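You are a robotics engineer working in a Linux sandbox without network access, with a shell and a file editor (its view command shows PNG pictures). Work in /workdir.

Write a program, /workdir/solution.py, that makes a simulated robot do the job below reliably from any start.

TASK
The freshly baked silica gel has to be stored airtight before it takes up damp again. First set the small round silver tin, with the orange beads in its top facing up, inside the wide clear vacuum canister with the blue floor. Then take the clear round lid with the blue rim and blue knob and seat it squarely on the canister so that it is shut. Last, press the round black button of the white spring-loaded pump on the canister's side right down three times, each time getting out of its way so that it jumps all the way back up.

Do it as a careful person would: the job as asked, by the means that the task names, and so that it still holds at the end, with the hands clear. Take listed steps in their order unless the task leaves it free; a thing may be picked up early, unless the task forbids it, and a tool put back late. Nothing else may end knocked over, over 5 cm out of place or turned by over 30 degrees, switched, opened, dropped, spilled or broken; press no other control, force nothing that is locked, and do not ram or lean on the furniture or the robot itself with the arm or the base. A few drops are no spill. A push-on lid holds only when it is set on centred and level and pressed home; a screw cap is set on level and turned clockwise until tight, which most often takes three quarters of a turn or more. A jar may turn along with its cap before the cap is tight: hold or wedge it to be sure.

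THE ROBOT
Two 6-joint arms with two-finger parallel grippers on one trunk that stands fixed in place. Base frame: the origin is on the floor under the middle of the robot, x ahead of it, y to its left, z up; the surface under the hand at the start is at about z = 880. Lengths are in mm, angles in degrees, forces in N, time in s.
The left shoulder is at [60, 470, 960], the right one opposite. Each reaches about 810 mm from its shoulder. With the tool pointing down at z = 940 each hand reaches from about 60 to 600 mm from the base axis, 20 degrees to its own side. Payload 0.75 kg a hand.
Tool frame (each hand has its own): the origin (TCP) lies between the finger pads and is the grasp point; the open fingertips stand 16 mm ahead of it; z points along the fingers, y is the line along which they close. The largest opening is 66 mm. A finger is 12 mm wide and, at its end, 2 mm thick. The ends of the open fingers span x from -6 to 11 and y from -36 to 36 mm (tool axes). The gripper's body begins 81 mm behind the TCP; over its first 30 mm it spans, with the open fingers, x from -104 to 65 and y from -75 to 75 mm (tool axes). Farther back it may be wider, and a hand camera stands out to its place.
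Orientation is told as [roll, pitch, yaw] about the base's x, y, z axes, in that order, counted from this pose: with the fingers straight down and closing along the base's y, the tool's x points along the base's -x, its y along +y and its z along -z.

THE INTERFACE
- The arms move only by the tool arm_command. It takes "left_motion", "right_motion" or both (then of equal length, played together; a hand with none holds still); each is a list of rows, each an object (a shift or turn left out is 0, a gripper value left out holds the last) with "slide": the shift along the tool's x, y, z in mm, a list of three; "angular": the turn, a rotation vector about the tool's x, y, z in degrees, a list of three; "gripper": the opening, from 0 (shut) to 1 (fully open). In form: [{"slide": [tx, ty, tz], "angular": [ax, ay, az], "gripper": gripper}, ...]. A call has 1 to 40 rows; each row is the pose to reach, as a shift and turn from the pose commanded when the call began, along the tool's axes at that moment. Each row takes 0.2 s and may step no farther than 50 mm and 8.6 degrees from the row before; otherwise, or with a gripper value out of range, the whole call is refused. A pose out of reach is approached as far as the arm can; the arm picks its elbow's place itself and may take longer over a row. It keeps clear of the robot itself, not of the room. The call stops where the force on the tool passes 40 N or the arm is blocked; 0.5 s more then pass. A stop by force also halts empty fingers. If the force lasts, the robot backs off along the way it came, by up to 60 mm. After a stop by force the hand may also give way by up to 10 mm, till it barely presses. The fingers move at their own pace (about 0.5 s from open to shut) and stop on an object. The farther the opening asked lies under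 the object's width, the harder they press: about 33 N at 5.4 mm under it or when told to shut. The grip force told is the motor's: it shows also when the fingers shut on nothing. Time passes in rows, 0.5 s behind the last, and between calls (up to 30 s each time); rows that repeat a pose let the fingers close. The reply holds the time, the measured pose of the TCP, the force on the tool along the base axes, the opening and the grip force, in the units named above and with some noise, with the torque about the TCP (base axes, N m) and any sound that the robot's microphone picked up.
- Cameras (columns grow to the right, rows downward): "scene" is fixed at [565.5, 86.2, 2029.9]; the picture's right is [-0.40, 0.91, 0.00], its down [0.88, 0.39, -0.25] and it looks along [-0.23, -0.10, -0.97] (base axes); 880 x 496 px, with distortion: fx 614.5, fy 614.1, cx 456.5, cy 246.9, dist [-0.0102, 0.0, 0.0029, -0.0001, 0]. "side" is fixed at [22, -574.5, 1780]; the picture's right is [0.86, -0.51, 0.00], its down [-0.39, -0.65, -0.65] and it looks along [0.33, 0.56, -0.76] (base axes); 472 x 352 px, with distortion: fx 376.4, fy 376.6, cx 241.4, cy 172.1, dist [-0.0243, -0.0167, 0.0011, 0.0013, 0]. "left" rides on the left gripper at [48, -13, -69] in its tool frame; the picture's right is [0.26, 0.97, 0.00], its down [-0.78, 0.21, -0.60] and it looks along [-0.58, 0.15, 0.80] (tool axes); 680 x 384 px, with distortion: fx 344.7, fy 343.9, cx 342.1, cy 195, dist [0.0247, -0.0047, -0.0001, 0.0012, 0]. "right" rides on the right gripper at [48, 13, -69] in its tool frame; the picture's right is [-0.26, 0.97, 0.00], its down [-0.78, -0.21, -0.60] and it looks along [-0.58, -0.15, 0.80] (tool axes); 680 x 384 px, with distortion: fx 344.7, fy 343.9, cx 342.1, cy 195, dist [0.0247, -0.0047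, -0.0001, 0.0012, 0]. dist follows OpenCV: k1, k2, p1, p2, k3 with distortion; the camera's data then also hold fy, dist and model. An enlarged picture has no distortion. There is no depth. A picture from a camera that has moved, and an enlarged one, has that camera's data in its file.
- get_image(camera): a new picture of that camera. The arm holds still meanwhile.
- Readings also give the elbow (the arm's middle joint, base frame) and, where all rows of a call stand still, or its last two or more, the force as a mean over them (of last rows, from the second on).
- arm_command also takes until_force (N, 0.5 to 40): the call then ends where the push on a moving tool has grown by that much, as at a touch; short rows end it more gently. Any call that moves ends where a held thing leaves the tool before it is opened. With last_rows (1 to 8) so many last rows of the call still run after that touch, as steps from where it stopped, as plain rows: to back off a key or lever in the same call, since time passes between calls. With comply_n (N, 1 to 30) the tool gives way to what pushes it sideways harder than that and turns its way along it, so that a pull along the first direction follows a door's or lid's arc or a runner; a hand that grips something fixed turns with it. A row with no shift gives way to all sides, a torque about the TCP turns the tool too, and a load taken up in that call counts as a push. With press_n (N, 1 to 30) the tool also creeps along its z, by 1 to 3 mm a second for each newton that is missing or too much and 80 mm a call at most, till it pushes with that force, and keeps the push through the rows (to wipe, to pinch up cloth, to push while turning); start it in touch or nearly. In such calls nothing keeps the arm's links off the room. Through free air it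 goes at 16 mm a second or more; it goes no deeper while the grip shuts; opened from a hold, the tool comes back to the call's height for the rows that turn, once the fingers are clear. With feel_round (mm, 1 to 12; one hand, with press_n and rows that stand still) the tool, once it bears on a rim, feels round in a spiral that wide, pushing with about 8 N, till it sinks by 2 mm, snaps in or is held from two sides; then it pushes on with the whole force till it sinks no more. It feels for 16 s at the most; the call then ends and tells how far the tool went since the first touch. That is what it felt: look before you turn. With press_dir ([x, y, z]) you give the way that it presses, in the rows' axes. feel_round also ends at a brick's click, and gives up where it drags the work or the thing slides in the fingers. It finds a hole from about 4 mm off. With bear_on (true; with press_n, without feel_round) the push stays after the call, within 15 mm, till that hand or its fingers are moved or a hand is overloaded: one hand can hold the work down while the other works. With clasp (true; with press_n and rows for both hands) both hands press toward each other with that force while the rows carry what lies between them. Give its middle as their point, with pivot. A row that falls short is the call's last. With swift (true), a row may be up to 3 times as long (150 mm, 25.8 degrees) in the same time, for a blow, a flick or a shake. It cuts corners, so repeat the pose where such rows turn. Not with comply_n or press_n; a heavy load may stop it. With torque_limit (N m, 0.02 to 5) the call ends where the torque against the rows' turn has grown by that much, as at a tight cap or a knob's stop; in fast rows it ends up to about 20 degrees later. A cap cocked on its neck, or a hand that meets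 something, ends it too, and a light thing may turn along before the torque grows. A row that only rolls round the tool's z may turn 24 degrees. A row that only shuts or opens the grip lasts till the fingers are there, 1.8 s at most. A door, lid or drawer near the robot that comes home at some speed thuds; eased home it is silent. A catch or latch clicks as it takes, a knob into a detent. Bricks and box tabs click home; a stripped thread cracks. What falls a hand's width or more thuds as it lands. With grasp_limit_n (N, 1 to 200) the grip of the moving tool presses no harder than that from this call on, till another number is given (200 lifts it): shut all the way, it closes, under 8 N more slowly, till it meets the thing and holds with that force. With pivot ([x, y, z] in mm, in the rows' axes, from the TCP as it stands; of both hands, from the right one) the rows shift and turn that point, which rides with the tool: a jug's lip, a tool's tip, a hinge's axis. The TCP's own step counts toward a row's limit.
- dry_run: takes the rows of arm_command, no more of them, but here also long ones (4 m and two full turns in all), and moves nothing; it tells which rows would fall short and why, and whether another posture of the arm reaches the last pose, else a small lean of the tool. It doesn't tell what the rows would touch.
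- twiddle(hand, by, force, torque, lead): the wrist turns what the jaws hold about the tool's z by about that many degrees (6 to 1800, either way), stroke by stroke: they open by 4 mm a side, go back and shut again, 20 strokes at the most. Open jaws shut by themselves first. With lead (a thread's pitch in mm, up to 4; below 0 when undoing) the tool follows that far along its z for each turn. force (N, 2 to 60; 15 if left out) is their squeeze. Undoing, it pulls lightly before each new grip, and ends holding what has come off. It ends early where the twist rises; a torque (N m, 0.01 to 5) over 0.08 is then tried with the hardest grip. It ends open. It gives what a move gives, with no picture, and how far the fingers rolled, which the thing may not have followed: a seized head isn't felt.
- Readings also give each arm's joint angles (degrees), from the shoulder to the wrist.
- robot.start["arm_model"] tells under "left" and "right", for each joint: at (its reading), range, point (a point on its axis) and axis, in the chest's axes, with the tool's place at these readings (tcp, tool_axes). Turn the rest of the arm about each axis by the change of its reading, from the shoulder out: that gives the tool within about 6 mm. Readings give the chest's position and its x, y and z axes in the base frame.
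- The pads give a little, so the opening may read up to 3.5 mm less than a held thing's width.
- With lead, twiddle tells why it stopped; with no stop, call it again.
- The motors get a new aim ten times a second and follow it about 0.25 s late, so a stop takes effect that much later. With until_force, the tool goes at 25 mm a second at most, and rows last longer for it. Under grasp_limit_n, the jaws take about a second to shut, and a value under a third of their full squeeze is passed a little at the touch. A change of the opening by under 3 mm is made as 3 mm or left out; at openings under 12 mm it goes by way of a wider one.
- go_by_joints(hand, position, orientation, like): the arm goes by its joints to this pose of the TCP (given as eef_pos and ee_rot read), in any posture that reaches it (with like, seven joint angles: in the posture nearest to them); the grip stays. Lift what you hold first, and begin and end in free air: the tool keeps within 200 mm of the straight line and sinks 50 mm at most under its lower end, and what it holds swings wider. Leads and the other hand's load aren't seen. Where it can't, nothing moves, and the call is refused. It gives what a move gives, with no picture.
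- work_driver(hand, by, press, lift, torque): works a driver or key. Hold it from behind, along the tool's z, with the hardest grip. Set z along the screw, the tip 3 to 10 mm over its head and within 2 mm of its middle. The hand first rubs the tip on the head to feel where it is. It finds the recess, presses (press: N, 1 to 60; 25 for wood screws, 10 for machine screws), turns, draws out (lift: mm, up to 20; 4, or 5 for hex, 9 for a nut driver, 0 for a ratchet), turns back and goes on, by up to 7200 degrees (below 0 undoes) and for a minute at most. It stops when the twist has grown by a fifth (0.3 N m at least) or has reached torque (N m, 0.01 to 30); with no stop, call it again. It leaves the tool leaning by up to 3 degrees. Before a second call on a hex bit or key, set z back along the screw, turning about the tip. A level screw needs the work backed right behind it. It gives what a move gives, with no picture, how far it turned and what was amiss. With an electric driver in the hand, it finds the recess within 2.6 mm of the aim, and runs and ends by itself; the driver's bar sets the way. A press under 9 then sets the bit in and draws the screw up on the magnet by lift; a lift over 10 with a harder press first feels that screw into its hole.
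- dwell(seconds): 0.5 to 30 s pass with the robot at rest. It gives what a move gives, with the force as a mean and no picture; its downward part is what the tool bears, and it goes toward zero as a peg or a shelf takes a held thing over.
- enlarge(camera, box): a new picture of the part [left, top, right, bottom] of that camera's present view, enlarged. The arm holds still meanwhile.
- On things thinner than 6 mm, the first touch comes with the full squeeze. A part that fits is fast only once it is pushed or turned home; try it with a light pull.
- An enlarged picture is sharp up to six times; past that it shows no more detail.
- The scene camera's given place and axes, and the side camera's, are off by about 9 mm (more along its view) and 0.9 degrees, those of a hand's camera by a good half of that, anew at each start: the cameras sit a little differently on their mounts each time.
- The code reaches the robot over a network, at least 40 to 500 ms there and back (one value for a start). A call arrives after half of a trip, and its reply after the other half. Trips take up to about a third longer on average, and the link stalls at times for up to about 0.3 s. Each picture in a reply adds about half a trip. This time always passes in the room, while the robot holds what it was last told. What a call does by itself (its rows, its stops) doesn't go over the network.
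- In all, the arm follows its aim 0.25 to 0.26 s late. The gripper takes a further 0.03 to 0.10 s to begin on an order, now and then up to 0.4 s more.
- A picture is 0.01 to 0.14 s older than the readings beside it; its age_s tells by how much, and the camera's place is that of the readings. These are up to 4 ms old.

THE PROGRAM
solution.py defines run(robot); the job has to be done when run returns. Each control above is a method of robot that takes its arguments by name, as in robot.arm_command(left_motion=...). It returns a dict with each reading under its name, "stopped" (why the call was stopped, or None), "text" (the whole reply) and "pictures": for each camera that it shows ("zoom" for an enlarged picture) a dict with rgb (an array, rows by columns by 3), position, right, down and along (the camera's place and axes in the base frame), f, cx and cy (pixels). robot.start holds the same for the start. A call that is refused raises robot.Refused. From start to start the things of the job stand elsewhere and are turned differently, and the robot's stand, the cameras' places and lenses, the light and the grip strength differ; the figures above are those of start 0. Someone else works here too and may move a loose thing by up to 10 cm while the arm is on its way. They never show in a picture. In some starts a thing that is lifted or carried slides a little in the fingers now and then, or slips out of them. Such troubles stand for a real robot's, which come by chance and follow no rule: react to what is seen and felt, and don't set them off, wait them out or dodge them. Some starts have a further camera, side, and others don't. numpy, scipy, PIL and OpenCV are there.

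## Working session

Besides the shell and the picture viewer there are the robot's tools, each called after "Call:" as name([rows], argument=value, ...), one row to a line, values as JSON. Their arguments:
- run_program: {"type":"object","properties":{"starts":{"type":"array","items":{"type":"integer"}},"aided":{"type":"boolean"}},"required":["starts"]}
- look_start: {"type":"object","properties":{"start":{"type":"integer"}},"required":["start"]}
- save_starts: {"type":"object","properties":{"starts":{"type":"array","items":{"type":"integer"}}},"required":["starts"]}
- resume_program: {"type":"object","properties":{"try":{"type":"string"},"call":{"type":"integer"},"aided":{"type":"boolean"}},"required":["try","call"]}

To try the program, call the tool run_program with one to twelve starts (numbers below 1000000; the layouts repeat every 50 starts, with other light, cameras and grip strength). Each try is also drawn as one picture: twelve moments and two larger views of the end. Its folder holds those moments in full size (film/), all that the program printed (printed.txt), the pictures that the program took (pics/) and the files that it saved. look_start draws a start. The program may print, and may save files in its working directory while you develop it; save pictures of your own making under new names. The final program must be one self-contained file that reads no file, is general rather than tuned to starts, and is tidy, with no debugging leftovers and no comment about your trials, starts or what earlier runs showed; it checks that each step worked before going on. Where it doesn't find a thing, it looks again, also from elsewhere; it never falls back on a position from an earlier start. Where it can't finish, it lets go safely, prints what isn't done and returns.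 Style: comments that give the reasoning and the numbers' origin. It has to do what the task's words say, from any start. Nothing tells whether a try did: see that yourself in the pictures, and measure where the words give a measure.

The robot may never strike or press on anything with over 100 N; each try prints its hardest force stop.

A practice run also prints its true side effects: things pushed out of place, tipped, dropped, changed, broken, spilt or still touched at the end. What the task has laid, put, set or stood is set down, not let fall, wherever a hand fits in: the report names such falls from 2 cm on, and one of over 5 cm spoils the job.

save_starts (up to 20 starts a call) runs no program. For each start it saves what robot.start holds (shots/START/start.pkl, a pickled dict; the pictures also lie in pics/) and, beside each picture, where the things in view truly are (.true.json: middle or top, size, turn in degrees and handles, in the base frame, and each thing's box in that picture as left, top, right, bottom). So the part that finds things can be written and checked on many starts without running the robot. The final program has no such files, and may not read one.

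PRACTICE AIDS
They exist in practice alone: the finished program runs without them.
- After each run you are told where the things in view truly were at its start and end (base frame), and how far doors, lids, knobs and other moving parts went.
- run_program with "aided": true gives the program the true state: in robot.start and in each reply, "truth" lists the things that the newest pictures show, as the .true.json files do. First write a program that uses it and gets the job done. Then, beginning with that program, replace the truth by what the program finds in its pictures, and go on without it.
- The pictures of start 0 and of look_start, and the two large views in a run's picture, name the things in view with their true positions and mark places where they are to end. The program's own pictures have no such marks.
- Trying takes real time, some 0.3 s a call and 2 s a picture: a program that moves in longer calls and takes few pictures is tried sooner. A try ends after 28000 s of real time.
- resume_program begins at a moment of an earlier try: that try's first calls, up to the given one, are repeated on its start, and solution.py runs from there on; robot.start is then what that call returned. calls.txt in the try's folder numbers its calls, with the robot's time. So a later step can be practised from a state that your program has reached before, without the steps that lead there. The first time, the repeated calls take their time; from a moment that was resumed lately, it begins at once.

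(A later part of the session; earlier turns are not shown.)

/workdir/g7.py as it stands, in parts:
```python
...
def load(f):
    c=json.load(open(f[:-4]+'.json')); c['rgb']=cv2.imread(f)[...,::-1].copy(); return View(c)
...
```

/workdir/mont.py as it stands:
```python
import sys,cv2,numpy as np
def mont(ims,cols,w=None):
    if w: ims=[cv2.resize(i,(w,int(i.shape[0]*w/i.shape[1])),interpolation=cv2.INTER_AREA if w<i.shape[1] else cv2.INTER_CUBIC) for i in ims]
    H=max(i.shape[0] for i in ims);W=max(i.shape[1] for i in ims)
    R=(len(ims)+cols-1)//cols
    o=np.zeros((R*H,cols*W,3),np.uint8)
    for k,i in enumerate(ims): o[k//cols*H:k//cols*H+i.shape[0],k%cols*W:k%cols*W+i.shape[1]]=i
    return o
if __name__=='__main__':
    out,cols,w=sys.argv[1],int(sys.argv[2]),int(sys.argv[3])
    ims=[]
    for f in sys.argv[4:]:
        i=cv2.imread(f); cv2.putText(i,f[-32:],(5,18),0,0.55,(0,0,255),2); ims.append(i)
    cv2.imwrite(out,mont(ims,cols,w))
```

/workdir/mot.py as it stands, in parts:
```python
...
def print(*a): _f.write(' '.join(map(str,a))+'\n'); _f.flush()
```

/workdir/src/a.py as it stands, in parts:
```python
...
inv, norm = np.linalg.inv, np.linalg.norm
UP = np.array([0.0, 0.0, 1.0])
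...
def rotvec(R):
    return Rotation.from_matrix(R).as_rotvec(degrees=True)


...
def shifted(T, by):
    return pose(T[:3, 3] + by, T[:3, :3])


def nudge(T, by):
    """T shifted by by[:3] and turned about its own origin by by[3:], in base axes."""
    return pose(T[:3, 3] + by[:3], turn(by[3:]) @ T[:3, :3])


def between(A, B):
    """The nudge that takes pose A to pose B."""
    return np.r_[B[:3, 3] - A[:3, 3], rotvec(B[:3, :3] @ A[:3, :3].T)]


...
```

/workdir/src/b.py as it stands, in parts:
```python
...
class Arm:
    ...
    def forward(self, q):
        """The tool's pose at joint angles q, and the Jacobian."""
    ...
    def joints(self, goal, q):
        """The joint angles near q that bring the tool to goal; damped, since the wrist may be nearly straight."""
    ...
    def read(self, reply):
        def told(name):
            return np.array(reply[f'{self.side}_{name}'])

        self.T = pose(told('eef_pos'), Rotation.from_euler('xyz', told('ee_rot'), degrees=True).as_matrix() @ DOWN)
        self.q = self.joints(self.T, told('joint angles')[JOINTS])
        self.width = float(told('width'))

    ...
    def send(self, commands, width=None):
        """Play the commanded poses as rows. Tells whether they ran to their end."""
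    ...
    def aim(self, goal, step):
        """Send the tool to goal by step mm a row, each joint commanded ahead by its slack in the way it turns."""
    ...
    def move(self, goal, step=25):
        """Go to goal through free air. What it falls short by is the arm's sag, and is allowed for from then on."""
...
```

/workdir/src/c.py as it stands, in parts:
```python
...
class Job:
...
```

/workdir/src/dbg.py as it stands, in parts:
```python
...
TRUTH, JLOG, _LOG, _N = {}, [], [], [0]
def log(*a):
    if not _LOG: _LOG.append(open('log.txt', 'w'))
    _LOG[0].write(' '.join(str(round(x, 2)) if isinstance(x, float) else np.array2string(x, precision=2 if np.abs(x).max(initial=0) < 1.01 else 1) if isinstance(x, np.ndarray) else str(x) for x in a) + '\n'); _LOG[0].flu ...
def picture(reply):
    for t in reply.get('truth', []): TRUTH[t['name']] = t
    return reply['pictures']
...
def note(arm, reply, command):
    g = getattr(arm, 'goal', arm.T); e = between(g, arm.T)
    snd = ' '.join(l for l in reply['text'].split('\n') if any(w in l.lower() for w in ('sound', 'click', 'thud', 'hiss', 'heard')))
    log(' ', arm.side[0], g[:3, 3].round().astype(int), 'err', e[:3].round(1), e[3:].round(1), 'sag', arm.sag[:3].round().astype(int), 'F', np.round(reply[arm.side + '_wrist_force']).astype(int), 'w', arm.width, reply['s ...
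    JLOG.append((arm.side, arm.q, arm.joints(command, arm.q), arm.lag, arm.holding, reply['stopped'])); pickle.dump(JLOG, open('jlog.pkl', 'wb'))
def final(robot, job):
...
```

View /workdir/v/a.png

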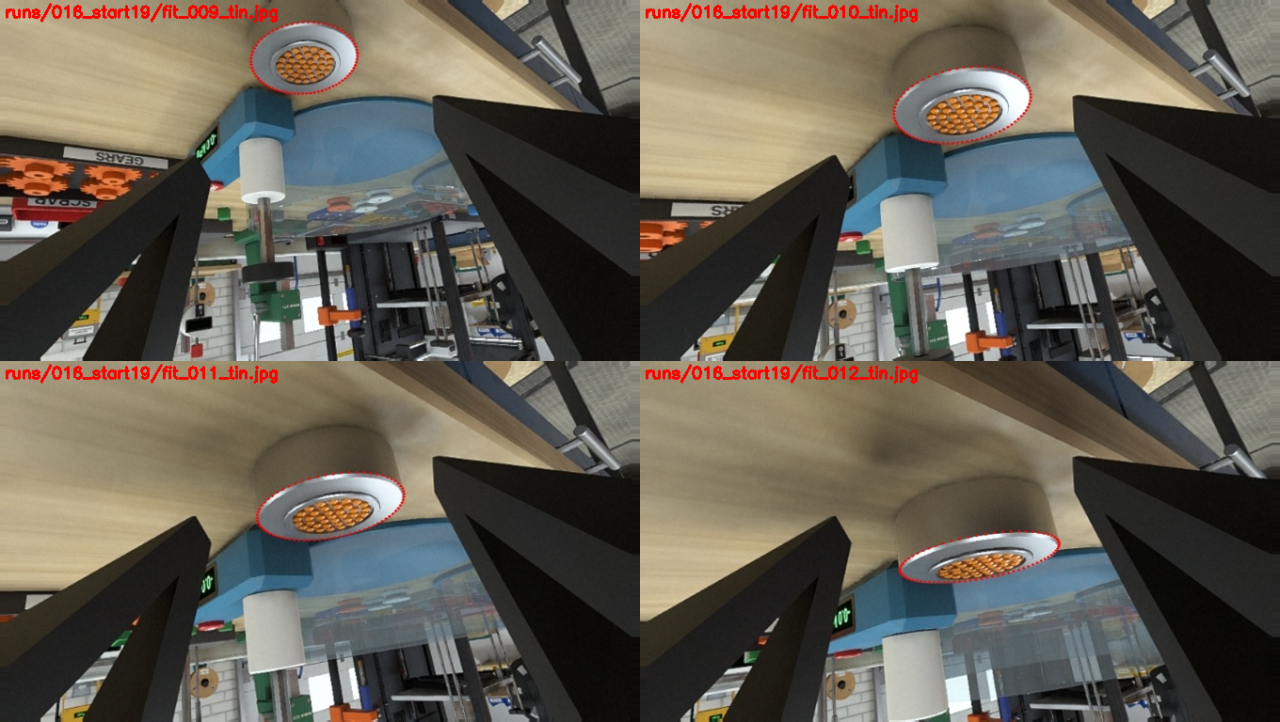

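```bash
cd /workdir && grep -i "heard\|snap\|thud" runs/*/log.txt runs/*/printed.txt | cut -c1-250; echo; for r in 015_start1 016_start22 016_start2 016_start30 016_start5; do echo $r; grep -A4 "over seat" runs/$r/log.txt | tail -9 | grep -v bare| cut -c1-170; grep END runs/$r/log.txt; done; python3 mont.py v/a.png 3 420 runs/015_start1/end.jpg runs/016_start22/end.jpg runs/016_start2/end.jpg runs/016_start30/end.jpg runs/016_start5/end.jpg
```

```text
runs/016_start5/log.txt:  l [490  17 982] err [ 1.2  0.1 16.3] [-1.6 -0.6  0.8] sag [ 0  0 10] F [ 8 -9 18] w 38.6  heard: snap

015_start1
over seat [ 0.1 -1.  11.9] [-1.1 -2.   0. ] offset [11.5 21.4  5.6]
  l [488  16 987] err [-0.1  1.  18.5] [-1.8 -0.8  0.7] sag [-2  1 23] F [ 17 -17   7] w 39.0  
  fit30 lid S [479.5  -5.  965.4] [ -0.5  -1.7 -21.5] [0.73] true [489.0, 10.0, 986.0] 1
over seat [-0.5 -0.3  4.6] [-1.  -0.7  0. ] offset [12.4 21.7  5.6]
  l [ 488   17 1005] err [-0.9  1.2  0.8] [-0.2 -0.1 -0.1] sag [-2  1 23] F [ 16 -18  -1] w 39.0  
  l [ 488   17 1005] err [-1.7  1.9  3.1] [-0.2 -0.1  0. ] sag [-2  1 23] F [ 2 -1 -7] w 66.0  
  l [ 463   45 1048] err [-1.2 -0.1  9.1] [-0.7 -0.6 -0.1] sag [-2  1 23] F [ 14 -15   3] w 66.0  
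  l [ 462   45 1085] err [-0.4  0.1  1.3] [-0.  -0.1 -0. ] sag [-1  1 14] F [-15  15  -8] w 66.0  
END [519.0, 46.0, 897.0] 0 [488.0, 9.0, 886.0] [488.0, 9.0, 985.0] 0
016_start22
over seat [-0.3 -0.2 15.2] [-1.5  0.8  0. ] offset [-8.1 11.7 -1.7]
  l [488 117 980] err [ 2.  -1.8 15.4] [-1.8 -1.3  0.4] sag [ 1 -1 10] F [ 4 -2 17] w 38.6  
  fit24 lid S [498.3 102.9 966.8] [  0.2  -0.9 -29.7] [0.78] true [491.0, 109.0, 984.0] 0
over seat [ 1.2 -1.5  2.8] [ 1.  -1.3  0. ] offset [-6.6 10.5 -3.1]
  l [490 115 995] err [0.3 0.1 0.3] [-0.2  0.2  0.2] sag [ 1 -1 10] F [-6  6  3] w 38.6  
  l [490 115 995] err [0.4 0.4 0.5] [-0.1  0.1  0.2] sag [ 1 -1 10] F [-1  3 -2] w 65.5  
  l [ 463  138 1036] err [ 1.7 -0.8  3.1] [-0.3 -0.4 -0.1] sag [ 1 -1 10] F [ 13 -11   1] w 65.5  
  l [ 465  137 1085] err [0.1 0.7 2.2] [-0.2 -0.2  0. ] sag [-1  0  7] F [ 1 -1 -8] w 65.5  
END [498.0, 141.0, 897.0] 0 [492.0, 111.0, 886.0] [492.0, 111.0, 985.0] 0
016_start2
over seat [ 0.1 -1.  13.1] [ 0.5 -2.6  0. ] offset [-18.7  -2.9 -22.8]
  l [488   8 980] err [-1.  -1.1 15.6] [-1.1 -2.  -1.2] sag [ 1  2 21] F [  8 -12  15] w 39.1  
  fit24 lid S [507.4   8.4 983.4] [ -1.5  -1.  -24.3] [0.75] true [491.0, 10.0, 984.0] 0
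over seat [ 0.7 -0.   1.8] [ 0.78 -0.26  0.  ] offset [-19.2  -4.6 -22.9]
  l [487   7 995] err [-0.4 -0.2  0.4] [-0.1 -0.5 -0.6] sag [ 1  2 21] F [  9 -13  10] w 39.1  
  l [487   7 995] err [ 0.2  1.2 -1.2] [-0.1 -0.4 -0.3] sag [ 1  2 21] F [ 3 -4  3] w 66.0  
  l [ 463   33 1034] err [0.5 0.2 7.4] [-0.5 -0.5 -0. ] sag [ 1  2 21] F [ 15 -16   3] w 66.0  
  l [ 463   33 1085] err [ 0.  -0.8  0.7] [-0.  -0.3 -0.3] sag [ 0  2 14] F [-14  16  -9] w 66.0  
END [510.0, 42.0, 897.0] 0 [491.0, 11.0, 886.0] [491.0, 11.0, 985.0] 0
016_start30
over seat [-0.9  0.4 13.8] [-2.8 -1.4  0. ] offset [-1.   2.1  5.5]
  l [590  15 978] err [ 1.5 -1.3 16.8] [-1.  -2.2 -0.5] sag [-1  0 14] F [ 12 -11  15] w 38.7  
  fit31 lid S [589.2  12.  958.8] [  0.1  -1.3 -23.2] [0.68] true [591.0, 9.0, 985.0] 0
over seat [ 0.8 -1.   3.4] [ 0.3 -1.5  0. ] offset [1.  1.3 4.9]
  l [591  14 995] err [ 0.7 -0.5 -0.2] [-0.4 -0.4 -0.1] sag [-1  0 14] F [ 15 -12  11] w 38.7  
  l [591  14 995] err [ 0.6 -0.4 -0.3] [-0.4 -0.4 -0.1] sag [-1  0 14] F [ 5 -4  2] w 65.7  
  l [ 565   36 1035] err [ 1.8 -1.3  4.4] [-0.2 -0.5  0.1] sag [-1  0 14] F [ 11 -10  -3] w 65.7  
  l [ 567   35 1085] err [-0.2  0.2 -3.8] [ 0.   0.1 -0.1] sag [-3  2 10] F [-16  13  -8] w 65.7  
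END [649.0, 30.0, 897.0] 0 [592.0, 10.0, 886.0] [592.0, 10.0, 985.0] 0
016_start5
over seat [-1.4 -0.4 12.5] [-2.4 -4.2  0. ] offset [-4.7 14.1 -0.3]
  l [490  17 982] err [ 1.2  0.1 16.3] [-1.6 -0.6  0.8] sag [ 0  0 10] F [ 8 -9 18] w 38.6  heard: snap
  fit40 lid S [495.9   3.5 962.4] [ 0.03 -0.95  0.76] [0.66] true [490.0, 10.0, 984.0] 0
over seat [-0.2 -0.7  1.3] [-0.3 -1.1  0. ] offset [-2.9 13.9  0.6]
  l [492  17 998] err [ 0.3 -0.1  0. ] [-0.2 -0.1 -0.1] sag [ 0  0 10] F [ 4 -6  8] w 38.6  
  l [492  17 998] err [-0.1 -0.1 -0.7] [-0.3 -0.  -0. ] sag [ 0  0 10] F [ 5 -5  5] w 65.6  
  l [ 467   42 1037] err [0.5 1.1 7. ] [-0.7 -0.4 -0. ] sag [ 0  0 10] F [ 16 -17   3] w 65.6  
  l [ 468   43 1085] err [ 0.4  0.8 -1.5] [ 0.2 -0.2 -0.1] sag [-1 -1  3] F [-16  17 -11] w 65.6  
END [502.0, 50.0, 897.0] 0 [491.0, 10.0, 886.0] [491.0, 10.0, 984.0] 0
```

View /workdir/v/a.png

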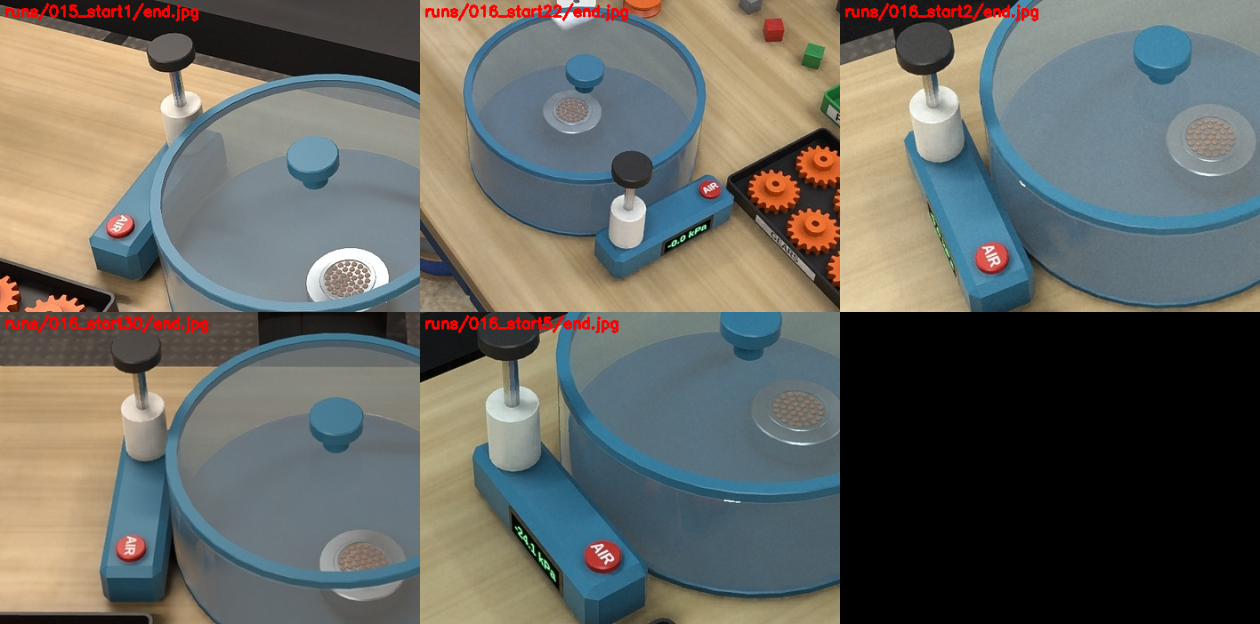

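```bash
cd /workdir && sed -n 55,80p runs/016_start22/calls.txt | cut -c1-200; cat exp_lid.py | head -40; cat exph.py | head -30
```

```text
55 69.1 s arm_command
56 69.3 s get_image
57 71.5 s arm_command
58 74.2 s arm_command
59 77.5 s arm_command
60 77.8 s enlarge
61 79.6 s arm_command
62 79.8 s enlarge
63 81.3 s arm_command
64 81.5 s enlarge
65 82.7 s arm_command
66 82.9 s enlarge
67 85.0 s arm_command
68 85.2 s enlarge
69 86.5 s arm_command
70 89.0 s arm_command
71 90.7 s arm_command
72 92.2 s arm_command
73 95.5 s arm_command
74 95.7 s get_image
75 96.1 s enlarge
76 97.1 s enlarge
77 97.4 s get_image
78 97.8 s enlarge
79 101.4 s arm_command
80 101.5 s get_image
def run(robot):
    R, L = Arm(robot, 'right'), Arm(robot, 'left')
    for attempt in range(3):
        S = View(robot.get_image(camera='scene')['pictures']['scene'])
        p, q = best_spot(S, lid_score, [500, 0, TABLE], (230, 620), 4)
        lid_s, sup = seen(zoom(robot, S, p, 160), LID, pose(p), [10, 10, 15, .6, .6, 1], 8, 'lid_s', 'canister lid')
        c, q = best_spot(S, canister_score, [500, 0, lid_s[2, 3]], (230, 620), 4)
        can_s, sup = seen(zoom(robot, S, c + 50 * UP, 210), CANISTER, pump_side(S, c), [10, 10, 3, .6, .6, 3], 6, 'can_s', 'vacuum canister inside')
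        az = np.degrees(np.arctan2(*(p - L.shoulder)[1::-1])); A = tool_axes(az, 35); fw = turn(az * UP)[:, 0]
        L.move(pose(p - 100 * fw + 150 * UP, tool_axes(az, 20)), step=35)
        if attempt == 0: L.calibrate()
        v = L.look()
        lid, sup = seen(v, LID, slide_to_match(v, LID, pose(p), 50), [10, 10, 10, 3, 3, 1], 12, 'lid', 'canister lid')
        def at(back, up):
            B = lid[:3, :3] @ A
            return pose(apply(lid, -back * fw + (up + 32) * UP) - B @ [0, 0, 3], B)
        for back, up in ((45, 50), (25, 20), (0, 0)):
            L.move(at(back, up), step=12)
            lid, sup = seen(L.look(), LID, lid, [3, 3, 3, 1, 1, 1], 6, 'lid', 'canister lid')
            if sup[1] < 0.4: break
        else: break
        L.move(shifted(L.T, -100 * fw + 150 * UP))
    L.grip(0)
    lid, sup = seen(L.look(), LID, lid, [3, 3, 3, 1, 1, 1], 6, 'lid', 'canister lid')
    held = inv(L.T) @ lid; off = lid[:3, 3] - lid_s[:3, 3]; log('off', off)
    L.move(shifted(L.T, 125 * UP), step=20)
    lid, sup = seen(L.look(), LID, L.T @ held, [3, 3, 3, 3, 3, 1], 6, 'lid', 'canister lid')
    c = can_s[:3, 3] + off; az2 = np.degrees(np.arctan2(*(c - L.shoulder)[1::-1]))
    goal = pose(c + 85 * UP, turn((az2 - az) * UP) @ lid[:3, :3])
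    for up in (40, 20, 10):
        L.move(shifted(goal, up * UP) @ inv(held), step=25)
        seen(L.look(), LID, L.T @ held, [3, 3, 3, 3, 3, 1], 6, 'lid', 'canister lid')
        v = zoom(robot, S, can_s[:3, 3] + 85 * UP, 170)
        now, sup = seen(v, LID, slide_to_match(v, LID, pose((L.T @ held)[:3, 3] - off), 30), [10, 10, 10, 3, 3, 1], 6, 'lid_s', 'canister lid')
        off = (L.T @ held)[:3, 3] - now[:3, 3]; log('off', off, 'rel', now[:3, 3] - can_s[:3, 3])
        goal[:3, 3] = can_s[:3, 3] + off + 85 * UP
    for up in (5, 0, -5, -10, -15, -20):
        r = L.move(shifted(goal, up * UP) @ inv(held), step=5, touching=True)
        v = zoom(robot, S, can_s[:3, 3] + 85 * UP, 170)
        now, sup = seen(v, LID, now, [10, 10, 10, 3, 3, 1], 6, 'lid_s', 'canister lid'); log('rel', now[:3, 3] - can_s[:3, 3])


def zoom(robot, whole, point, half):
    u = whole.project(point); h = half * whole.f / norm(point - whole.T[:3, 3]); H, W = whole.rgb.shape[:2]
    box = [max(0, int(u[0] - h)), max(0, int(u[1] - h)), min(W, int(u[0] + h)), min(H, int(u[1] + h))]
    r = robot.enlarge(camera='scene', box=box); TRUTH[:] = r.get('truth', [])
    return View(r['pictures']['zoom'])


def seen(v, drums, guess, sigma, reach, tag, name):
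    T, sup = fit([v], drums, guess, sigma, reach); show(v, T, drums, tag); log(tag, T[:3, 3], rotvec(T[:3, :3]), sup, true(name))
    return T, sup
```

```bash
cd /workdir && cat > src/exphead.py <<'EOF'

def resumed(robot, n):
    s = pickle.load(open(f'/workdir/shots/{n}/start.pkl', 'rb'))
    for k in ('arm_model', 'chest position', 'pictures'):
        if not robot.start.get(k): robot.start[k] = s[k]
    return Job(robot)
def tell(robot, cam='scene'):
    r = robot.get_image(camera=cam); picture(r)
    log('   lid', TRUTH['canister lid']['centre'], TRUTH['canister lid'].get('tilt'), 'can', TRUTH['vacuum canister inside']['top'])
EOF
cat > e1.py <<'EOF'
def run(robot):
    job = resumed(robot, 22); L = job.left
    log(list(robot.start.keys()))
    T0 = L.T.copy(); lead = np.zeros(6)
    for k in range(9):
        lead += between(L.T, T0) * [1, 1, 0, 1, 1, 1]
        rows = [inv(L.command) @ nudge(shifted(T0, -5 * (k + 1) * UP), lead)]
        L.goal = T0
        L.command = nudge(shifted(T0, -5 * (k + 1) * UP), lead)
        r = robot.arm_command(left_motion=[{'slide': T[:3, 3].tolist(), 'angular': rotvec(T[:3, :3]).tolist()} for T in rows * 2])
        L.read(r); note(L, r, L.command); tell(robot)
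        if 'snap' in r['text']: log(r['text'], {k: v for k, v in r.items() if k not in ('text', 'truth')})
        if r['stopped']: break
EOF
cat src/a.py src/b.py src/c.py src/dbg.py src/exphead.py e1.py > solution.py
```

```text
(no output)
```

Call:
resume_program(try="runs/016_start22", call=67, aided=true)

```text
start 22: the program ran to its end; ended at 98 s after 18 calls; force stops 0; side effects: none; picture: runs/017_start22/film.png
truly, at the start (base frame, mm): silica gel tin middle [395.0, -123.0, 891.0], turned 6.0 degrees; vacuum canister inside top [490.0, 110.0, 886.0], turned 0.0 degrees; canister lid middle [450.0, 400.0, 898.0], turned 90.0 degrees; vacuum canister middle [490.0, 87.0, 922.0], turned 0.0 degrees; vacuum pump middle [440.0, -40.0, 1014.0], slid to -0.0 (shut 0.0, open 45.0); glue dauber middle [610.0, -430.0, 928.0], turned -90.0 degrees; filament spool middle [710.0, -449.0, 1169.0], turned -180.0 degrees; glue tin middle [610.0, -520.0, 885.0], turned 90.0 degrees; microfibre cloth middle [502.0, -723.0, 883.0], its own corners [[432.0, -624.0, 883.0], [404.0, -788.0, 883.0], [568.0, -819.0, 883.0], [597.0, -654.0, 883.0]], 100% lying open; air valve middle [545.0, -40.0, 922.0], slid to -0.0 (shut 0.0, open 2.0); spiral vase middle [620.0, -300.0, 940.0], turned -43.0 degrees; belt pulley middle [610.0, 300.0, 889.0], turned -79.0 degrees
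truly, at the end (base frame, mm): silica gel tin middle [498.0, 138.0, 897.0], turned 1.0 degrees; vacuum canister inside top [492.0, 108.0, 886.0], turned 0.0 degrees; canister lid middle [492.0, 108.0, 984.0], turned 60.0 degrees; vacuum canister middle [492.0, 85.0, 922.0], turned 0.0 degrees; vacuum pump middle [441.0, -41.0, 1014.0], slid to -0.0 (shut 0.0, open 45.0); air valve middle [546.0, -42.0, 922.0], slid to -0.0 (shut 0.0, open 2.0); printed gear middle [623.0, -58.0, 893.0], turned 162.0 degrees; belt pulley middle [610.0, 300.0, 889.0], turned -79.0 degrees; belt pulley middle [685.0, 265.0, 889.0], turned 174.0 degrees; printed gear middle [688.0, -59.0, 893.0], turned 28.0 degrees; printed gear middle [623.0, -120.0, 893.0], turned 75.0 degrees; parts tray middle [655.0, -120.0, 889.0], turned -90.0 degrees; belt pulley middle [680.0, 335.0, 889.0], turned -147.0 degrees; test cube middle [785.0, 135.0, 890.0], turned 151.0 degrees; assembly bench drawer two middle [485.0, 334.0, 764.0], slid to 0.0 (shut 0.0, open 380.0); printed gear middle [687.0, -120.0, 893.0], turned -78.0 degrees
truly, parts that move: vacuum pump slides from 0 (shut) to 45 (open) mm: -0 at the start, -0 to -0 on the way, -0 at the end; air valve slides from 0 (shut) to 2 (open) mm: -0 at the start, -0 to -0 on the way, -0 at the end; assembly bench drawer three slides from 0 (shut) to 380 (open) mm: 0 at the start, 0 to 0 on the way, 0 at the end; assembly bench drawer two slides from 0 (shut) to 380 (open) mm: 0 at the start, 0 to 0 on the way, 0 at the end; printer twenty-one power switch turns from -9 (shut) to 9 (open) degrees: 9 at the start, 9 to 9 on the way, 9 at the end
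```

```bash
cd /workdir && cat runs/017_start22/log.txt | cut -c1-1500
```

```text
['stopped', 'text', 'time', 'left_eef_pos', 'left_ee_rot', 'left_wrist_force', 'left_ft_torque', 'left_width', 'left_grasp_force', 'left_joint angles', 'left_elbow', 'right_eef_pos', 'right_ee_rot', 'right_wrist_force', 'right_ft_torque', 'right_width', 'right_grasp_force', 'right_joint angles', 'right_elbow', "left joints allow a turn about the tool's z of", 'chest position', 'chest axes', 'truth', 'pictures', 'arm_model']
  l [490 115 995] err [ 0.8 -0.5 -0.4] [-0.3 -0.4 -0. ] sag [0 0 0] F [ 3 -2 19] w 38.6  
   lid [492.0, 108.0, 984.0] 0 can [491.0, 109.0, 886.0]
  l [490 115 995] err [ 0.6 -0.3 -1.2] [-0.4 -0.5  0. ] sag [0 0 0] F [ 4 -2 21] w 38.6  heard: snap
   lid [491.0, 108.0, 984.0] 0 can [491.0, 109.0, 886.0]
time: 87.5
left_eef_pos: [490.4, 114.6, 993.9]
left_ee_rot: [-0.1, -35.8, -40.1]
left_wrist_force: [3.7, -1.5, 21.0]
left_ft_torque: [-0.16, 0.51, -0.14]
left_width: 38.6
left_grasp_force: 33.1
left_joint angles: [39.3, 18.1, 0.0, 85.5, 0.8, 40.7, -1.3]
left_elbow: [175.7, 374.9, 1226.9]
right_eef_pos: [274.8, -483.3, 1179.7]
right_ee_rot: [1.4, -1.0, -0.4]
right_wrist_force: [3.2, 0.5, 1.5]
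right_ft_torque: [0.01, -0.05, 0.0]
right_width: 66.1
right_grasp_force: 0.1
right_joint angles: [-4.9, -23.1, 0.0, 89.4, 1.6, 112.8, -3.9]
right_elbow: [-2.0, -465.0, 1258.9]
left joints allow a turn about the tool's z of: [170.0, -170.0]
chest position: [-0.4, 0.1, 960.1]
chest axes: [[1.0, 0.0, 0.0005], [0.0, 1.0, -0.0001], [-0.0005, 0.0001, 1.0]]
heard: snap {'stopped': None, 'time': 87.5, 'left_eef_pos': [490.4, 114.6, 993.9], 'left_ee_rot': [-0.1, -35.8, -40.1], 'left_wrist_force': [3.7, -1.5, 21.0], 'left_ft_torque': [-0.16, 0.51, -0.14], 'left_width': 38.6, 'left_grasp_force': 33.1, 'left_joint angles': [39.3, 18.1, 0.0, 85.5, 0.8, 40.7, -1.3], 'left_elbow': [175.7, 374.9, 1226.9], 'right_eef_pos': [274.8, -483.3, 1179.7], 'right_ee_rot': [1.4, -1.0, -0.4], 'right_wrist_force': [3.2, 0.5, 1.5], 'right_ft_torque': [0.01, -0.05, 0.0], 'right_width': 66.1, 'right_grasp_force': 0.1, 'right_joint angles': [-4.9, -23.1, 0.0, 89.4, 1.6, 112.8, -3.9], 'right_elbow': [-2.0, -465.0, 1258.9], "left joints allow a turn about the tool's z of": [170.0, -170.0], 'chest position': [-0.4, 0.1, 960.1], 'chest axes': [[1.0, 0.0, 0.0005], [0.0, 1.0, -0.0001], [-0.0005, 0.0001, 1.0]], 'heard': 'snap', 'pictures': {}}
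  l [490 115 995] err [ 0.8 -0.4 -1.2] [-0.5 -0.5 -0. ] sag [0 0 0] F [-6  6 18] w 38.6  
   lid [492.0, 108.0, 984.0] 0 can [492.0, 108.0, 886.0]
  l [490 115 995] err [ 0.8 -0.4 -1.2] [-0.5 -0.5 -0. ] sag [0 0 0] F [-5  4 20] w 38.6  
   lid [492.0, 108.0, 984.0] 0 can [492.0, 108.0, 886.0]
  l [490 115 995] err [ 0.8 -0.4 -1.2] [-0.4 -0.6  0.1] sag [0 0 0] F [-9  7 21] w 38.6  
   lid [492.0, 108.0, 984.0] 0 can [492.0, 108.0, 886.0]
  l [490 115 995] err [ 0.9 -0.4 -1.2] [-0.4 -0.6  0.1] sag [0 0 0] F [-10   8  24] w 38.6  
   lid [492.0, 108.0, 984.0] 0 can [492.0, 108.0, 886.0]
  l [490 115 995] err [ 0.9 -0.4 -1.2] [-0.4 -0.6 -0. ] sag [0 0 0] F [-5  4 28] w 38.6  
   lid [492.0, 108.0, 984.0] 0 can [492.0, 108.0, 886.0]
  l [490 115 995] err [ 0.9 -0.4 -1.2] [-0.4 -0.6 -0. ] sag [0 0 0] F [-10   8  27] w 38.6  
   lid [492.0, 108.0, 984.0] 0 can [492.0, 108.0, 886.0]
  l [490 115 995] err [ 0.9 -0.4 -1.2] [-0.4 -0.6 -0. ] sag [0 0 0] F [-9  6 30] w 38.6  
   lid [492.0, 108.0, 984.0] 0 can [492.0, 108.0, 886.0]
```

```bash
cd /workdir && cat > e1.py <<'EOF'
def run(robot):
    job = resumed(robot, 22); L = job.left
    T0 = L.T.copy(); L.sag[2] = 0
    for off in (9, 7, 6, 5, 4, 3, 2, 1, 0):
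        d = np.array([0, off, 0.])
        L.move(shifted(T0, d), 6); L.move(shifted(T0, d), 6)
        lead = np.zeros(6); G = shifted(T0, d - 12 * UP)
        for k in (5, 15, 30, 45):
            L.aim(nudge(shifted(G, -k * UP), lead), 8); lead += between(L.T, G) * [1, 1, 0, 1, 1, 1]
            tell(robot)
        if any('snap' in l for l in open('log.txt')): break
EOF
cat src/a.py src/b.py src/c.py src/dbg.py src/exphead.py e1.py > solution.py
```

```text
(no output)
```

Call:
resume_program(try="runs/016_start22", call=65, aided=true)

```text
start 22: the program ran to its end; ended at 146 s after 60 calls; force stops 0; side effects: none; picture: runs/018_start22/film.png
truly, at the start (base frame, mm): silica gel tin middle [395.0, -123.0, 891.0], turned 6.0 degrees; vacuum canister inside top [490.0, 110.0, 886.0], turned 0.0 degrees; canister lid middle [450.0, 400.0, 898.0], turned 90.0 degrees; vacuum canister middle [490.0, 87.0, 922.0], turned 0.0 degrees; vacuum pump middle [440.0, -40.0, 1014.0], slid to -0.0 (shut 0.0, open 45.0); glue dauber middle [610.0, -430.0, 928.0], turned -90.0 degrees; filament spool middle [710.0, -449.0, 1169.0], turned -180.0 degrees; glue tin middle [610.0, -520.0, 885.0], turned 90.0 degrees; microfibre cloth middle [502.0, -723.0, 883.0], its own corners [[432.0, -624.0, 883.0], [404.0, -788.0, 883.0], [568.0, -819.0, 883.0], [597.0, -654.0, 883.0]], 100% lying open; air valve middle [545.0, -40.0, 922.0], slid to -0.0 (shut 0.0, open 2.0); spiral vase middle [620.0, -300.0, 940.0], turned -43.0 degrees; belt pulley middle [610.0, 300.0, 889.0], turned -79.0 degrees
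truly, at the end (base frame, mm): silica gel tin middle [496.0, 140.0, 897.0], turned 1.0 degrees; vacuum canister inside top [490.0, 110.0, 886.0], turned 0.0 degrees; canister lid middle [490.0, 110.0, 984.0], turned 59.0 degrees; vacuum canister middle [490.0, 87.0, 922.0], turned 0.0 degrees; vacuum pump middle [440.0, -40.0, 1014.0], slid to -0.0 (shut 0.0, open 45.0); air valve middle [545.0, -40.0, 922.0], slid to -0.0 (shut 0.0, open 2.0); printed gear middle [623.0, -58.0, 893.0], turned 162.0 degrees; belt pulley middle [610.0, 300.0, 889.0], turned -79.0 degrees; belt pulley middle [685.0, 265.0, 889.0], turned 174.0 degrees; printed gear middle [688.0, -59.0, 893.0], turned 28.0 degrees; printed gear middle [623.0, -120.0, 893.0], turned 75.0 degrees; parts tray middle [655.0, -120.0, 889.0], turned -90.0 degrees; belt pulley middle [680.0, 335.0, 889.0], turned -147.0 degrees; test cube middle [785.0, 135.0, 890.0], turned 151.0 degrees; assembly bench drawer two middle [485.0, 334.0, 764.0], slid to 0.0 (shut 0.0, open 380.0); printed gear middle [687.0, -120.0, 893.0], turned -78.0 degrees
truly, parts that move: vacuum pump slides from 0 (shut) to 45 (open) mm: -0 at the start, -0 to -0 on the way, -0 at the end; air valve slides from 0 (shut) to 2 (open) mm: -0 at the start, -0 to -0 on the way, -0 at the end; assembly bench drawer three slides from 0 (shut) to 380 (open) mm: 0 at the start, 0 to 0 on the way, 0 at the end; assembly bench drawer two slides from 0 (shut) to 380 (open) mm: 0 at the start, 0 to 0 on the way, 0 at the end; printer twenty-one power switch turns from -9 (shut) to 9 (open) degrees: 9 at the start, 9 to 9 on the way, 9 at the end
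```

```bash
cd /workdir && cat runs/018_start22/log.txt | cut -c1-150
```

```text
  l [ 487  125 1009] err [ -0.4  -2.5 -11.8] [ 0.3  0.8 -0.2] sag [0 0 0] F [ 14 -13  -1] w 38.6  
  l [ 487  125 1009] err [ 0.7  0.4 -3.4] [ 0.5  0.3 -0.2] sag [ 0  2 12] F [ 3 -1 -9] w 38.6  
  l [487 125 992] err [1.4 0.4 2.8] [-0.6 -0.2  0.3] sag [ 0  2 15] F [ 9 -5 10] w 38.6  
   lid [490.0, 120.0, 984.0] 1 can [490.0, 110.0, 886.0]
  l [486 125 982] err [ 2.9  1.1 12.2] [-1.5 -0.9  0.8] sag [ 0  2 15] F [ 8 -4 15] w 38.6  
   lid [490.0, 120.0, 983.0] 0 can [490.0, 110.0, 886.0]
  l [484 124 967] err [ 4.6  1.6 26.9] [-2.7 -2.6  1.5] sag [ 0  2 15] F [ 2  2 17] w 38.6  
   lid [490.0, 120.0, 983.0] 0 can [490.0, 110.0, 886.0]
  l [483 124 952] err [ 6.5  1.4 41.6] [-3.7 -3.8  1.5] sag [ 0  2 15] F [-14  13  15] w 38.6  
   lid [490.0, 119.0, 983.0] 0 can [490.0, 110.0, 886.0]
  l [ 487  123 1009] err [-0.5  0.9 -4.3] [ 0.4  0.1 -0. ] sag [ 0  2 15] F [-9  7 -8] w 38.6  
  l [ 487  123 1009] err [0.2 0.  4.2] [-0.  -0.1 -0. ] sag [ 0  1 19] F [  1  -1 -10] w 38.6  
  l [487 123 992] err [-0.9 -0.2  2.8] [-0.5 -0.3 -0.1] sag [ 0  1 15] F [ 1 -2  6] w 38.6  
   lid [488.0, 117.0, 984.0] 0 can [490.0, 110.0, 886.0]
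  l [488 124 982] err [-0.6 -1.1 11.9] [-1.  -1.1 -0.3] sag [ 0  1 15] F [ 1  2 10] w 38.6  
   lid [489.0, 116.0, 983.0] 0 can [490.0, 110.0, 886.0]
  l [488 125 967] err [ 1.7 -3.2 26.3] [-2.4 -2.8 -0.1] sag [ 0  1 15] F [ 2 -3 22] w 38.6  
   lid [491.0, 115.0, 983.0] 0 can [490.0, 110.0, 886.0]
  l [486 127 952] err [ 3.9 -5.1 41.4] [-3.8 -4.4  0. ] sag [ 0  1 15] F [-3  2 19] w 38.6  
   lid [491.0, 115.0, 983.0] 0 can [490.0, 110.0, 886.0]
  l [ 487  122 1009] err [ 1.1 -0.1 -1.5] [-0.3 -0.1  0.3] sag [ 0  1 15] F [ -1   1 -10] w 38.6  
  l [ 487  122 1009] err [-0.4 -0.1  2.2] [-0.  -0.1 -0.1] sag [-1  1 17] F [ 5 -2 -8] w 38.6  
  l [487 122 992] err [-2.1  0.   3.3] [-0.3 -0.4 -0.4] sag [-1  1 15] F [ 1 -2  6] w 38.6  
   lid [486.0, 116.0, 985.0] 1 can [490.0, 110.0, 886.0]
  l [489 122 982] err [-0.7 -1.2 11.4] [-0.9 -1.1 -0.4] sag [-1  1 15] F [-11   7   6] w 38.6  
   lid [490.0, 115.0, 983.0] 0 can [490.0, 110.0, 886.0]
  l [488 124 967] err [ 1.8 -2.8 26.4] [-2.2 -2.6 -0.3] sag [-1  1 15] F [ 4 -4 22] w 38.6  
   lid [491.0, 115.0, 983.0] 0 can [490.0, 110.0, 886.0]
  l [486 125 952] err [ 4.1 -4.2 41.5] [-3.5 -4.  -0.2] sag [-1  1 15] F [ 0 -3 25] w 38.6  
   lid [491.0, 115.0, 983.0] 0 can [490.0, 110.0, 886.0]
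  l [ 487  121 1009] err [ 0.  -0.8  2.4] [ 0.1  0.1 -0.2] sag [-1  1 15] F [  0   1 -10] w 38.6  
  l [ 487  121 1009] err [-0.4  0.3 -1.9] [0.  0.1 0.3] sag [-1  2 12] F [ 17 -12   1] w 38.6  
  l [487 121 992] err [-0.3  0.4  2.3] [-0.3 -0.4 -0.2] sag [ 0  2 14] F [ 1 -3  6] w 38.6  
   lid [488.0, 116.0, 984.0] 0 can [490.0, 110.0, 886.0]
  l [488 121 982] err [ 0.1 -0.1 11.5] [-0.9 -1.1 -0.3] sag [ 0  2 14] F [-1  2 12] w 38.6  
   lid [489.0, 115.0, 983.0] 0 can [490.0, 110.0, 886.0]
  l [487 122 967] err [ 2.1 -1.8 26.2] [-2.2 -2.6 -0.3] sag [ 0  2 14] F [ 5 -2 22] w 38.6  
   lid [490.0, 114.0, 983.0] 0 can [490.0, 110.0, 886.0]
  l [485 123 952] err [ 3.9 -3.3 41.3] [-3.5 -4.4 -0.3] sag [ 0  2 14] F [ 1 -2 24] w 38.6  
   lid [490.0, 114.0, 983.0] 0 can [490.0, 110.0, 886.0]
  l [ 487  120 1009] err [ 0.5  0.7 -1.7] [ 0.1  0.  -0.1] sag [ 0  2 14] F [-12  11  -7] w 38.6  
  l [ 487  120 1009] err [ 0.4 -0.5  0.9] [-0.  -0.1 -0. ] sag [-1  1 16] F [  3   0 -10] w 38.6  
  l [487 120 992] err [-2.3  0.6  1.7] [-0.2 -0.2 -0. ] sag [-1  2 15] F [ 3 -2  6] w 38.6  
   lid [486.0, 115.0, 984.0] 0 can [490.0, 110.0, 886.0]
  l [490 120 982] err [ 0.  -0.9 11.2] [-1.2 -1.3 -0.3] sag [-1  2 15] F [-11   8  -1] w 38.6  
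   lid [491.0, 113.0, 983.0] 0 can [490.0, 110.0, 886.0]
  l [487 121 967] err [ 2.3 -2.3 26.2] [-2.3 -2.9 -0.3] sag [-1  2 15] F [ 1  2 14] w 38.6  
   lid [491.0, 113.0, 983.0] 0 can [490.0, 110.0, 886.0]
  l [485 123 952] err [ 4.5 -3.5 41.1] [-3.5 -4.5 -0.4] sag [-1  2 15] F [ 2 -2 23] w 38.6  
   lid [491.0, 113.0, 983.0] 0 can [490.0, 110.0, 886.0]
  l [ 487  119 1009] err [-1.2  0.1 -3.3] [0.1 0.2 0. ] sag [-1  2 15] F [-7  6 -9] w 38.6  
  l [ 487  119 1009] err [0.6 0.  1.8] [-0.1  0.1 -0.1] sag [ 0  2 18] F [-4  2 -9] w 38.6  
  l [487 119 992] err [-0.4  0.6  3.9] [-0.2 -0.4  0.1] sag [-1  2 16] F [1 0 4] w 38.6  
   lid [488.0, 114.0, 986.0] 1 can [490.0, 110.0, 886.0]
  l [488 119 982] err [-0.2  0.5 11.3] [-0.7 -1.   0.1] sag [-1  2 16] F [-1  1 10] w 38.6  
   lid [489.0, 113.0, 983.0] 0 can [490.0, 110.0, 886.0]
  l [488 119 967] err [ 1.7 -2.7 26.3] [-2.2 -2.8  0. ] sag [-1  2 16] F [ 1 -4 16] w 38.6  heard: snap
   lid [490.0, 110.0, 984.0] 0 can [490.0, 110.0, 886.0]
  l [486 122 952] err [ 3.6 -6.1 41.4] [-3.8 -4.5 -0.1] sag [-1  2 16] F [-5  1 17] w 38.6  
   lid [490.0, 110.0, 984.0] 0 can [490.0, 110.0, 886.0]
```

```bash
cd /workdir && grep -h "stopped" runs/016_start30/log.txt runs/016_start8/log.txt | cut -c100-600; python3 - <<'EOF'
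import re
s=open('src/dbg.py').read()
s=s.replace("arm.holding, reply['stopped']))","arm.holding, reply['stopped'], arm.forward(arm.q)[1], np.r_[reply[arm.side + '_wrist_force'], reply[arm.side + '_ft_torque']], arm.sag.copy()))")
open('src/dbg.py','w').write(s)
EOF
cat > e1.py <<'EOF'
def run(robot):
    job = resumed(robot, 22); L = job.left
    T0 = L.T.copy(); L.goal = T0
    rng = np.random.default_rng(0)
    for k in range(30):
        q = L.joints(T0, L.q)
        z = min(k * 4, 25) if k < 24 else 25 + (k - 24) * 4
        dq = rng.uniform(-1, 1, 6) * [0.6, 0.3, 0.6, 1, 1, 1] * (k > 6) * (k < 24)
        C = nudge(L.forward(q + dq)[0], np.r_[0, 0, -z, 0, 0, 0])
        if not L.send([C, C, C]): break
EOF
cat src/a.py src/b.py src/c.py src/dbg.py src/exphead.py e1.py > solution.py
```

```text
pped in row 5 (left hand): the held thing left the tool; the commanded pose is now the measured one 
d in row 7 (right hand): the force on the tool passed its limit at 40 N (the readings are from after the stop); the commanded pose is now the measured one 
d in row 8 (right hand): the held thing left the tool; the commanded pose is now the measured one 
in row 9 (left hand): the force on the tool passed its limit at 40 N (the readings are from after the stop); the commanded pose is now the measured one 
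```

Call:
resume_program(try="runs/016_start22", call=67, aided=true)

```text
start 22: the program ran to its end; ended at 124 s after 30 calls; force stops 0; side effects: none; picture: runs/019_start22/film.png
truly, at the start (base frame, mm): silica gel tin middle [395.0, -123.0, 891.0], turned 6.0 degrees; vacuum canister inside top [490.0, 110.0, 886.0], turned 0.0 degrees; canister lid middle [450.0, 400.0, 898.0], turned 90.0 degrees; vacuum canister middle [490.0, 87.0, 922.0], turned 0.0 degrees; vacuum pump middle [440.0, -40.0, 1014.0], slid to -0.0 (shut 0.0, open 45.0); glue dauber middle [610.0, -430.0, 928.0], turned -90.0 degrees; filament spool middle [710.0, -449.0, 1169.0], turned -180.0 degrees; glue tin middle [610.0, -520.0, 885.0], turned 90.0 degrees; microfibre cloth middle [502.0, -723.0, 883.0], its own corners [[432.0, -624.0, 883.0], [404.0, -788.0, 883.0], [568.0, -819.0, 883.0], [597.0, -654.0, 883.0]], 100% lying open; air valve middle [545.0, -40.0, 922.0], slid to -0.0 (shut 0.0, open 2.0); spiral vase middle [620.0, -300.0, 940.0], turned -43.0 degrees; belt pulley middle [610.0, 300.0, 889.0], turned -79.0 degrees
truly, at the end (base frame, mm): silica gel tin middle [503.0, 134.0, 897.0], turned 1.0 degrees; vacuum canister inside top [497.0, 104.0, 886.0], turned -1.0 degrees; canister lid middle [497.0, 104.0, 984.0], turned 59.0 degrees; vacuum canister middle [496.0, 81.0, 922.0], turned -1.0 degrees; vacuum pump middle [445.0, -45.0, 1014.0], slid to -0.0 (shut 0.0, open 45.0); air valve middle [550.0, -46.0, 922.0], slid to -0.0 (shut 0.0, open 2.0); printed gear middle [623.0, -58.0, 893.0], turned 162.0 degrees; belt pulley middle [610.0, 300.0, 889.0], turned -79.0 degrees; belt pulley middle [685.0, 265.0, 889.0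], turned 174.0 degrees; printed gear middle [688.0, -59.0, 893.0], turned 28.0 degrees; printed gear middle [623.0, -120.0, 893.0], turned 75.0 degrees; parts tray middle [655.0, -120.0, 889.0], turned -90.0 degrees; test cube middle [785.0, 135.0, 890.0], turned 151.0 degrees; belt pulley middle [680.0, 335.0, 889.0], turned -147.0 degrees; printed gear middle [687.0, -120.0, 893.0], turned -78.0 degrees; test cube middle [795.0, 75.0, 890.0], turned 34.0 degrees
truly, parts that move: vacuum pump slides from 0 (shut) to 45 (open) mm: -0 at the start, -0 to -0 on the way, -0 at the end; air valve slides from 0 (shut) to 2 (open) mm: -0 at the start, -0 to -0 on the way, -0 at the end; assembly bench drawer two slides from 0 (shut) to 380 (open) mm: 0 at the start, 0 to 0 on the way, 0 at the end
```

```bash
cd /workdir && cat > k1.py <<'EOF'
import pickle, sys, numpy as np
np.set_printoptions(precision=2, suppress=True, linewidth=200)
for run in sys.argv[1:]:
  for side in ('left', 'right'):
    L = [l for l in pickle.load(open(run + '/jlog.pkl', 'rb')) if not l[5] and l[0] == side]
    if len(L) < 5: continue
    D = np.array([l[2] - l[1] for l in L]); tau = np.array([-(l[6][:3].T @ l[7][:3] / 1000 + l[6][3:].T @ l[7][3:]) for l in L])
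    print(run, side)
    for j in range(6):
        A = np.c_[D[:, j], np.ones(len(D))]; c = np.linalg.lstsq(A, tau[:, j], rcond=None)[0]
        print(j, 'K Nm/deg, offset', c, 'Nm/rad', (c[0] * 57.3).round(1), 'resid', (A @ c - tau[:, j]).std().round(3), 'range', tau[:, j].min().round(2), tau[:, j].max().round(2))
EOF
python3 k1.py runs/019_start22; tail -8 runs/019_start22/log.txt | cut -c1-400
```

```text
runs/019_start22 left
0 K Nm/deg, offset [3.02 0.2 ] Nm/rad 172.8 resid 0.329 range -1.42 1.69
1 K Nm/deg, offset [3.52 8.16] Nm/rad 201.8 resid 2.115 range 8.47 21.24
2 K Nm/deg, offset [7.07 4.56] Nm/rad 404.9 resid 2.585 range 3.36 16.67
3 K Nm/deg, offset [ 0.63 -0.25] Nm/rad 35.9 resid 0.176 range -0.72 0.68
4 K Nm/deg, offset [0.97 2.48] Nm/rad 55.3 resid 1.392 range -0.37 5.4
5 K Nm/deg, offset [ 0.22 -0.1 ] Nm/rad 12.6 resid 0.099 range -0.43 0.18
  l [490 115 995] err [ 3.8 -2.5 -2.2] [-1.3 -2.7 -0.3] sag [0 0 0] F [-2  4 18] w 38.6  
  l [490 115 995] err [ 3.7 -2.5 -2.2] [-1.3 -2.7 -0.4] sag [0 0 0] F [ 7 -3 25] w 38.6  
  l [490 115 995] err [ 3.9 -2.8 -2.3] [-1.5 -2.7 -0.4] sag [0 0 0] F [ 3 -1 26] w 38.6  
  l [490 115 995] err [ 4.4 -3.  -2.4] [-1.7 -2.9 -0.4] sag [0 0 0] F [ 3 -2 30] w 38.6  
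  l [490 115 995] err [ 4.7 -3.3 -2.6] [-2.  -3.4 -0.4] sag [0 0 0] F [ 5 -5 33] w 38.6  
  l [490 115 995] err [ 5.2 -3.9 -2.8] [-2.4 -3.9 -0.4] sag [0 0 0] F [ 4 -3 36] w 38.6  
  l [490 115 995] err [ 5.7 -4.3 -2.9] [-2.6 -4.2 -0.4] sag [0 0 0] F [ 2 -2 37] w 38.6  
  l [490 115 995] err [ 6.  -4.7 -2.9] [-2.9 -4.5 -0.4] sag [0 0 0] F [ 3 -3 38] w 38.6  
```

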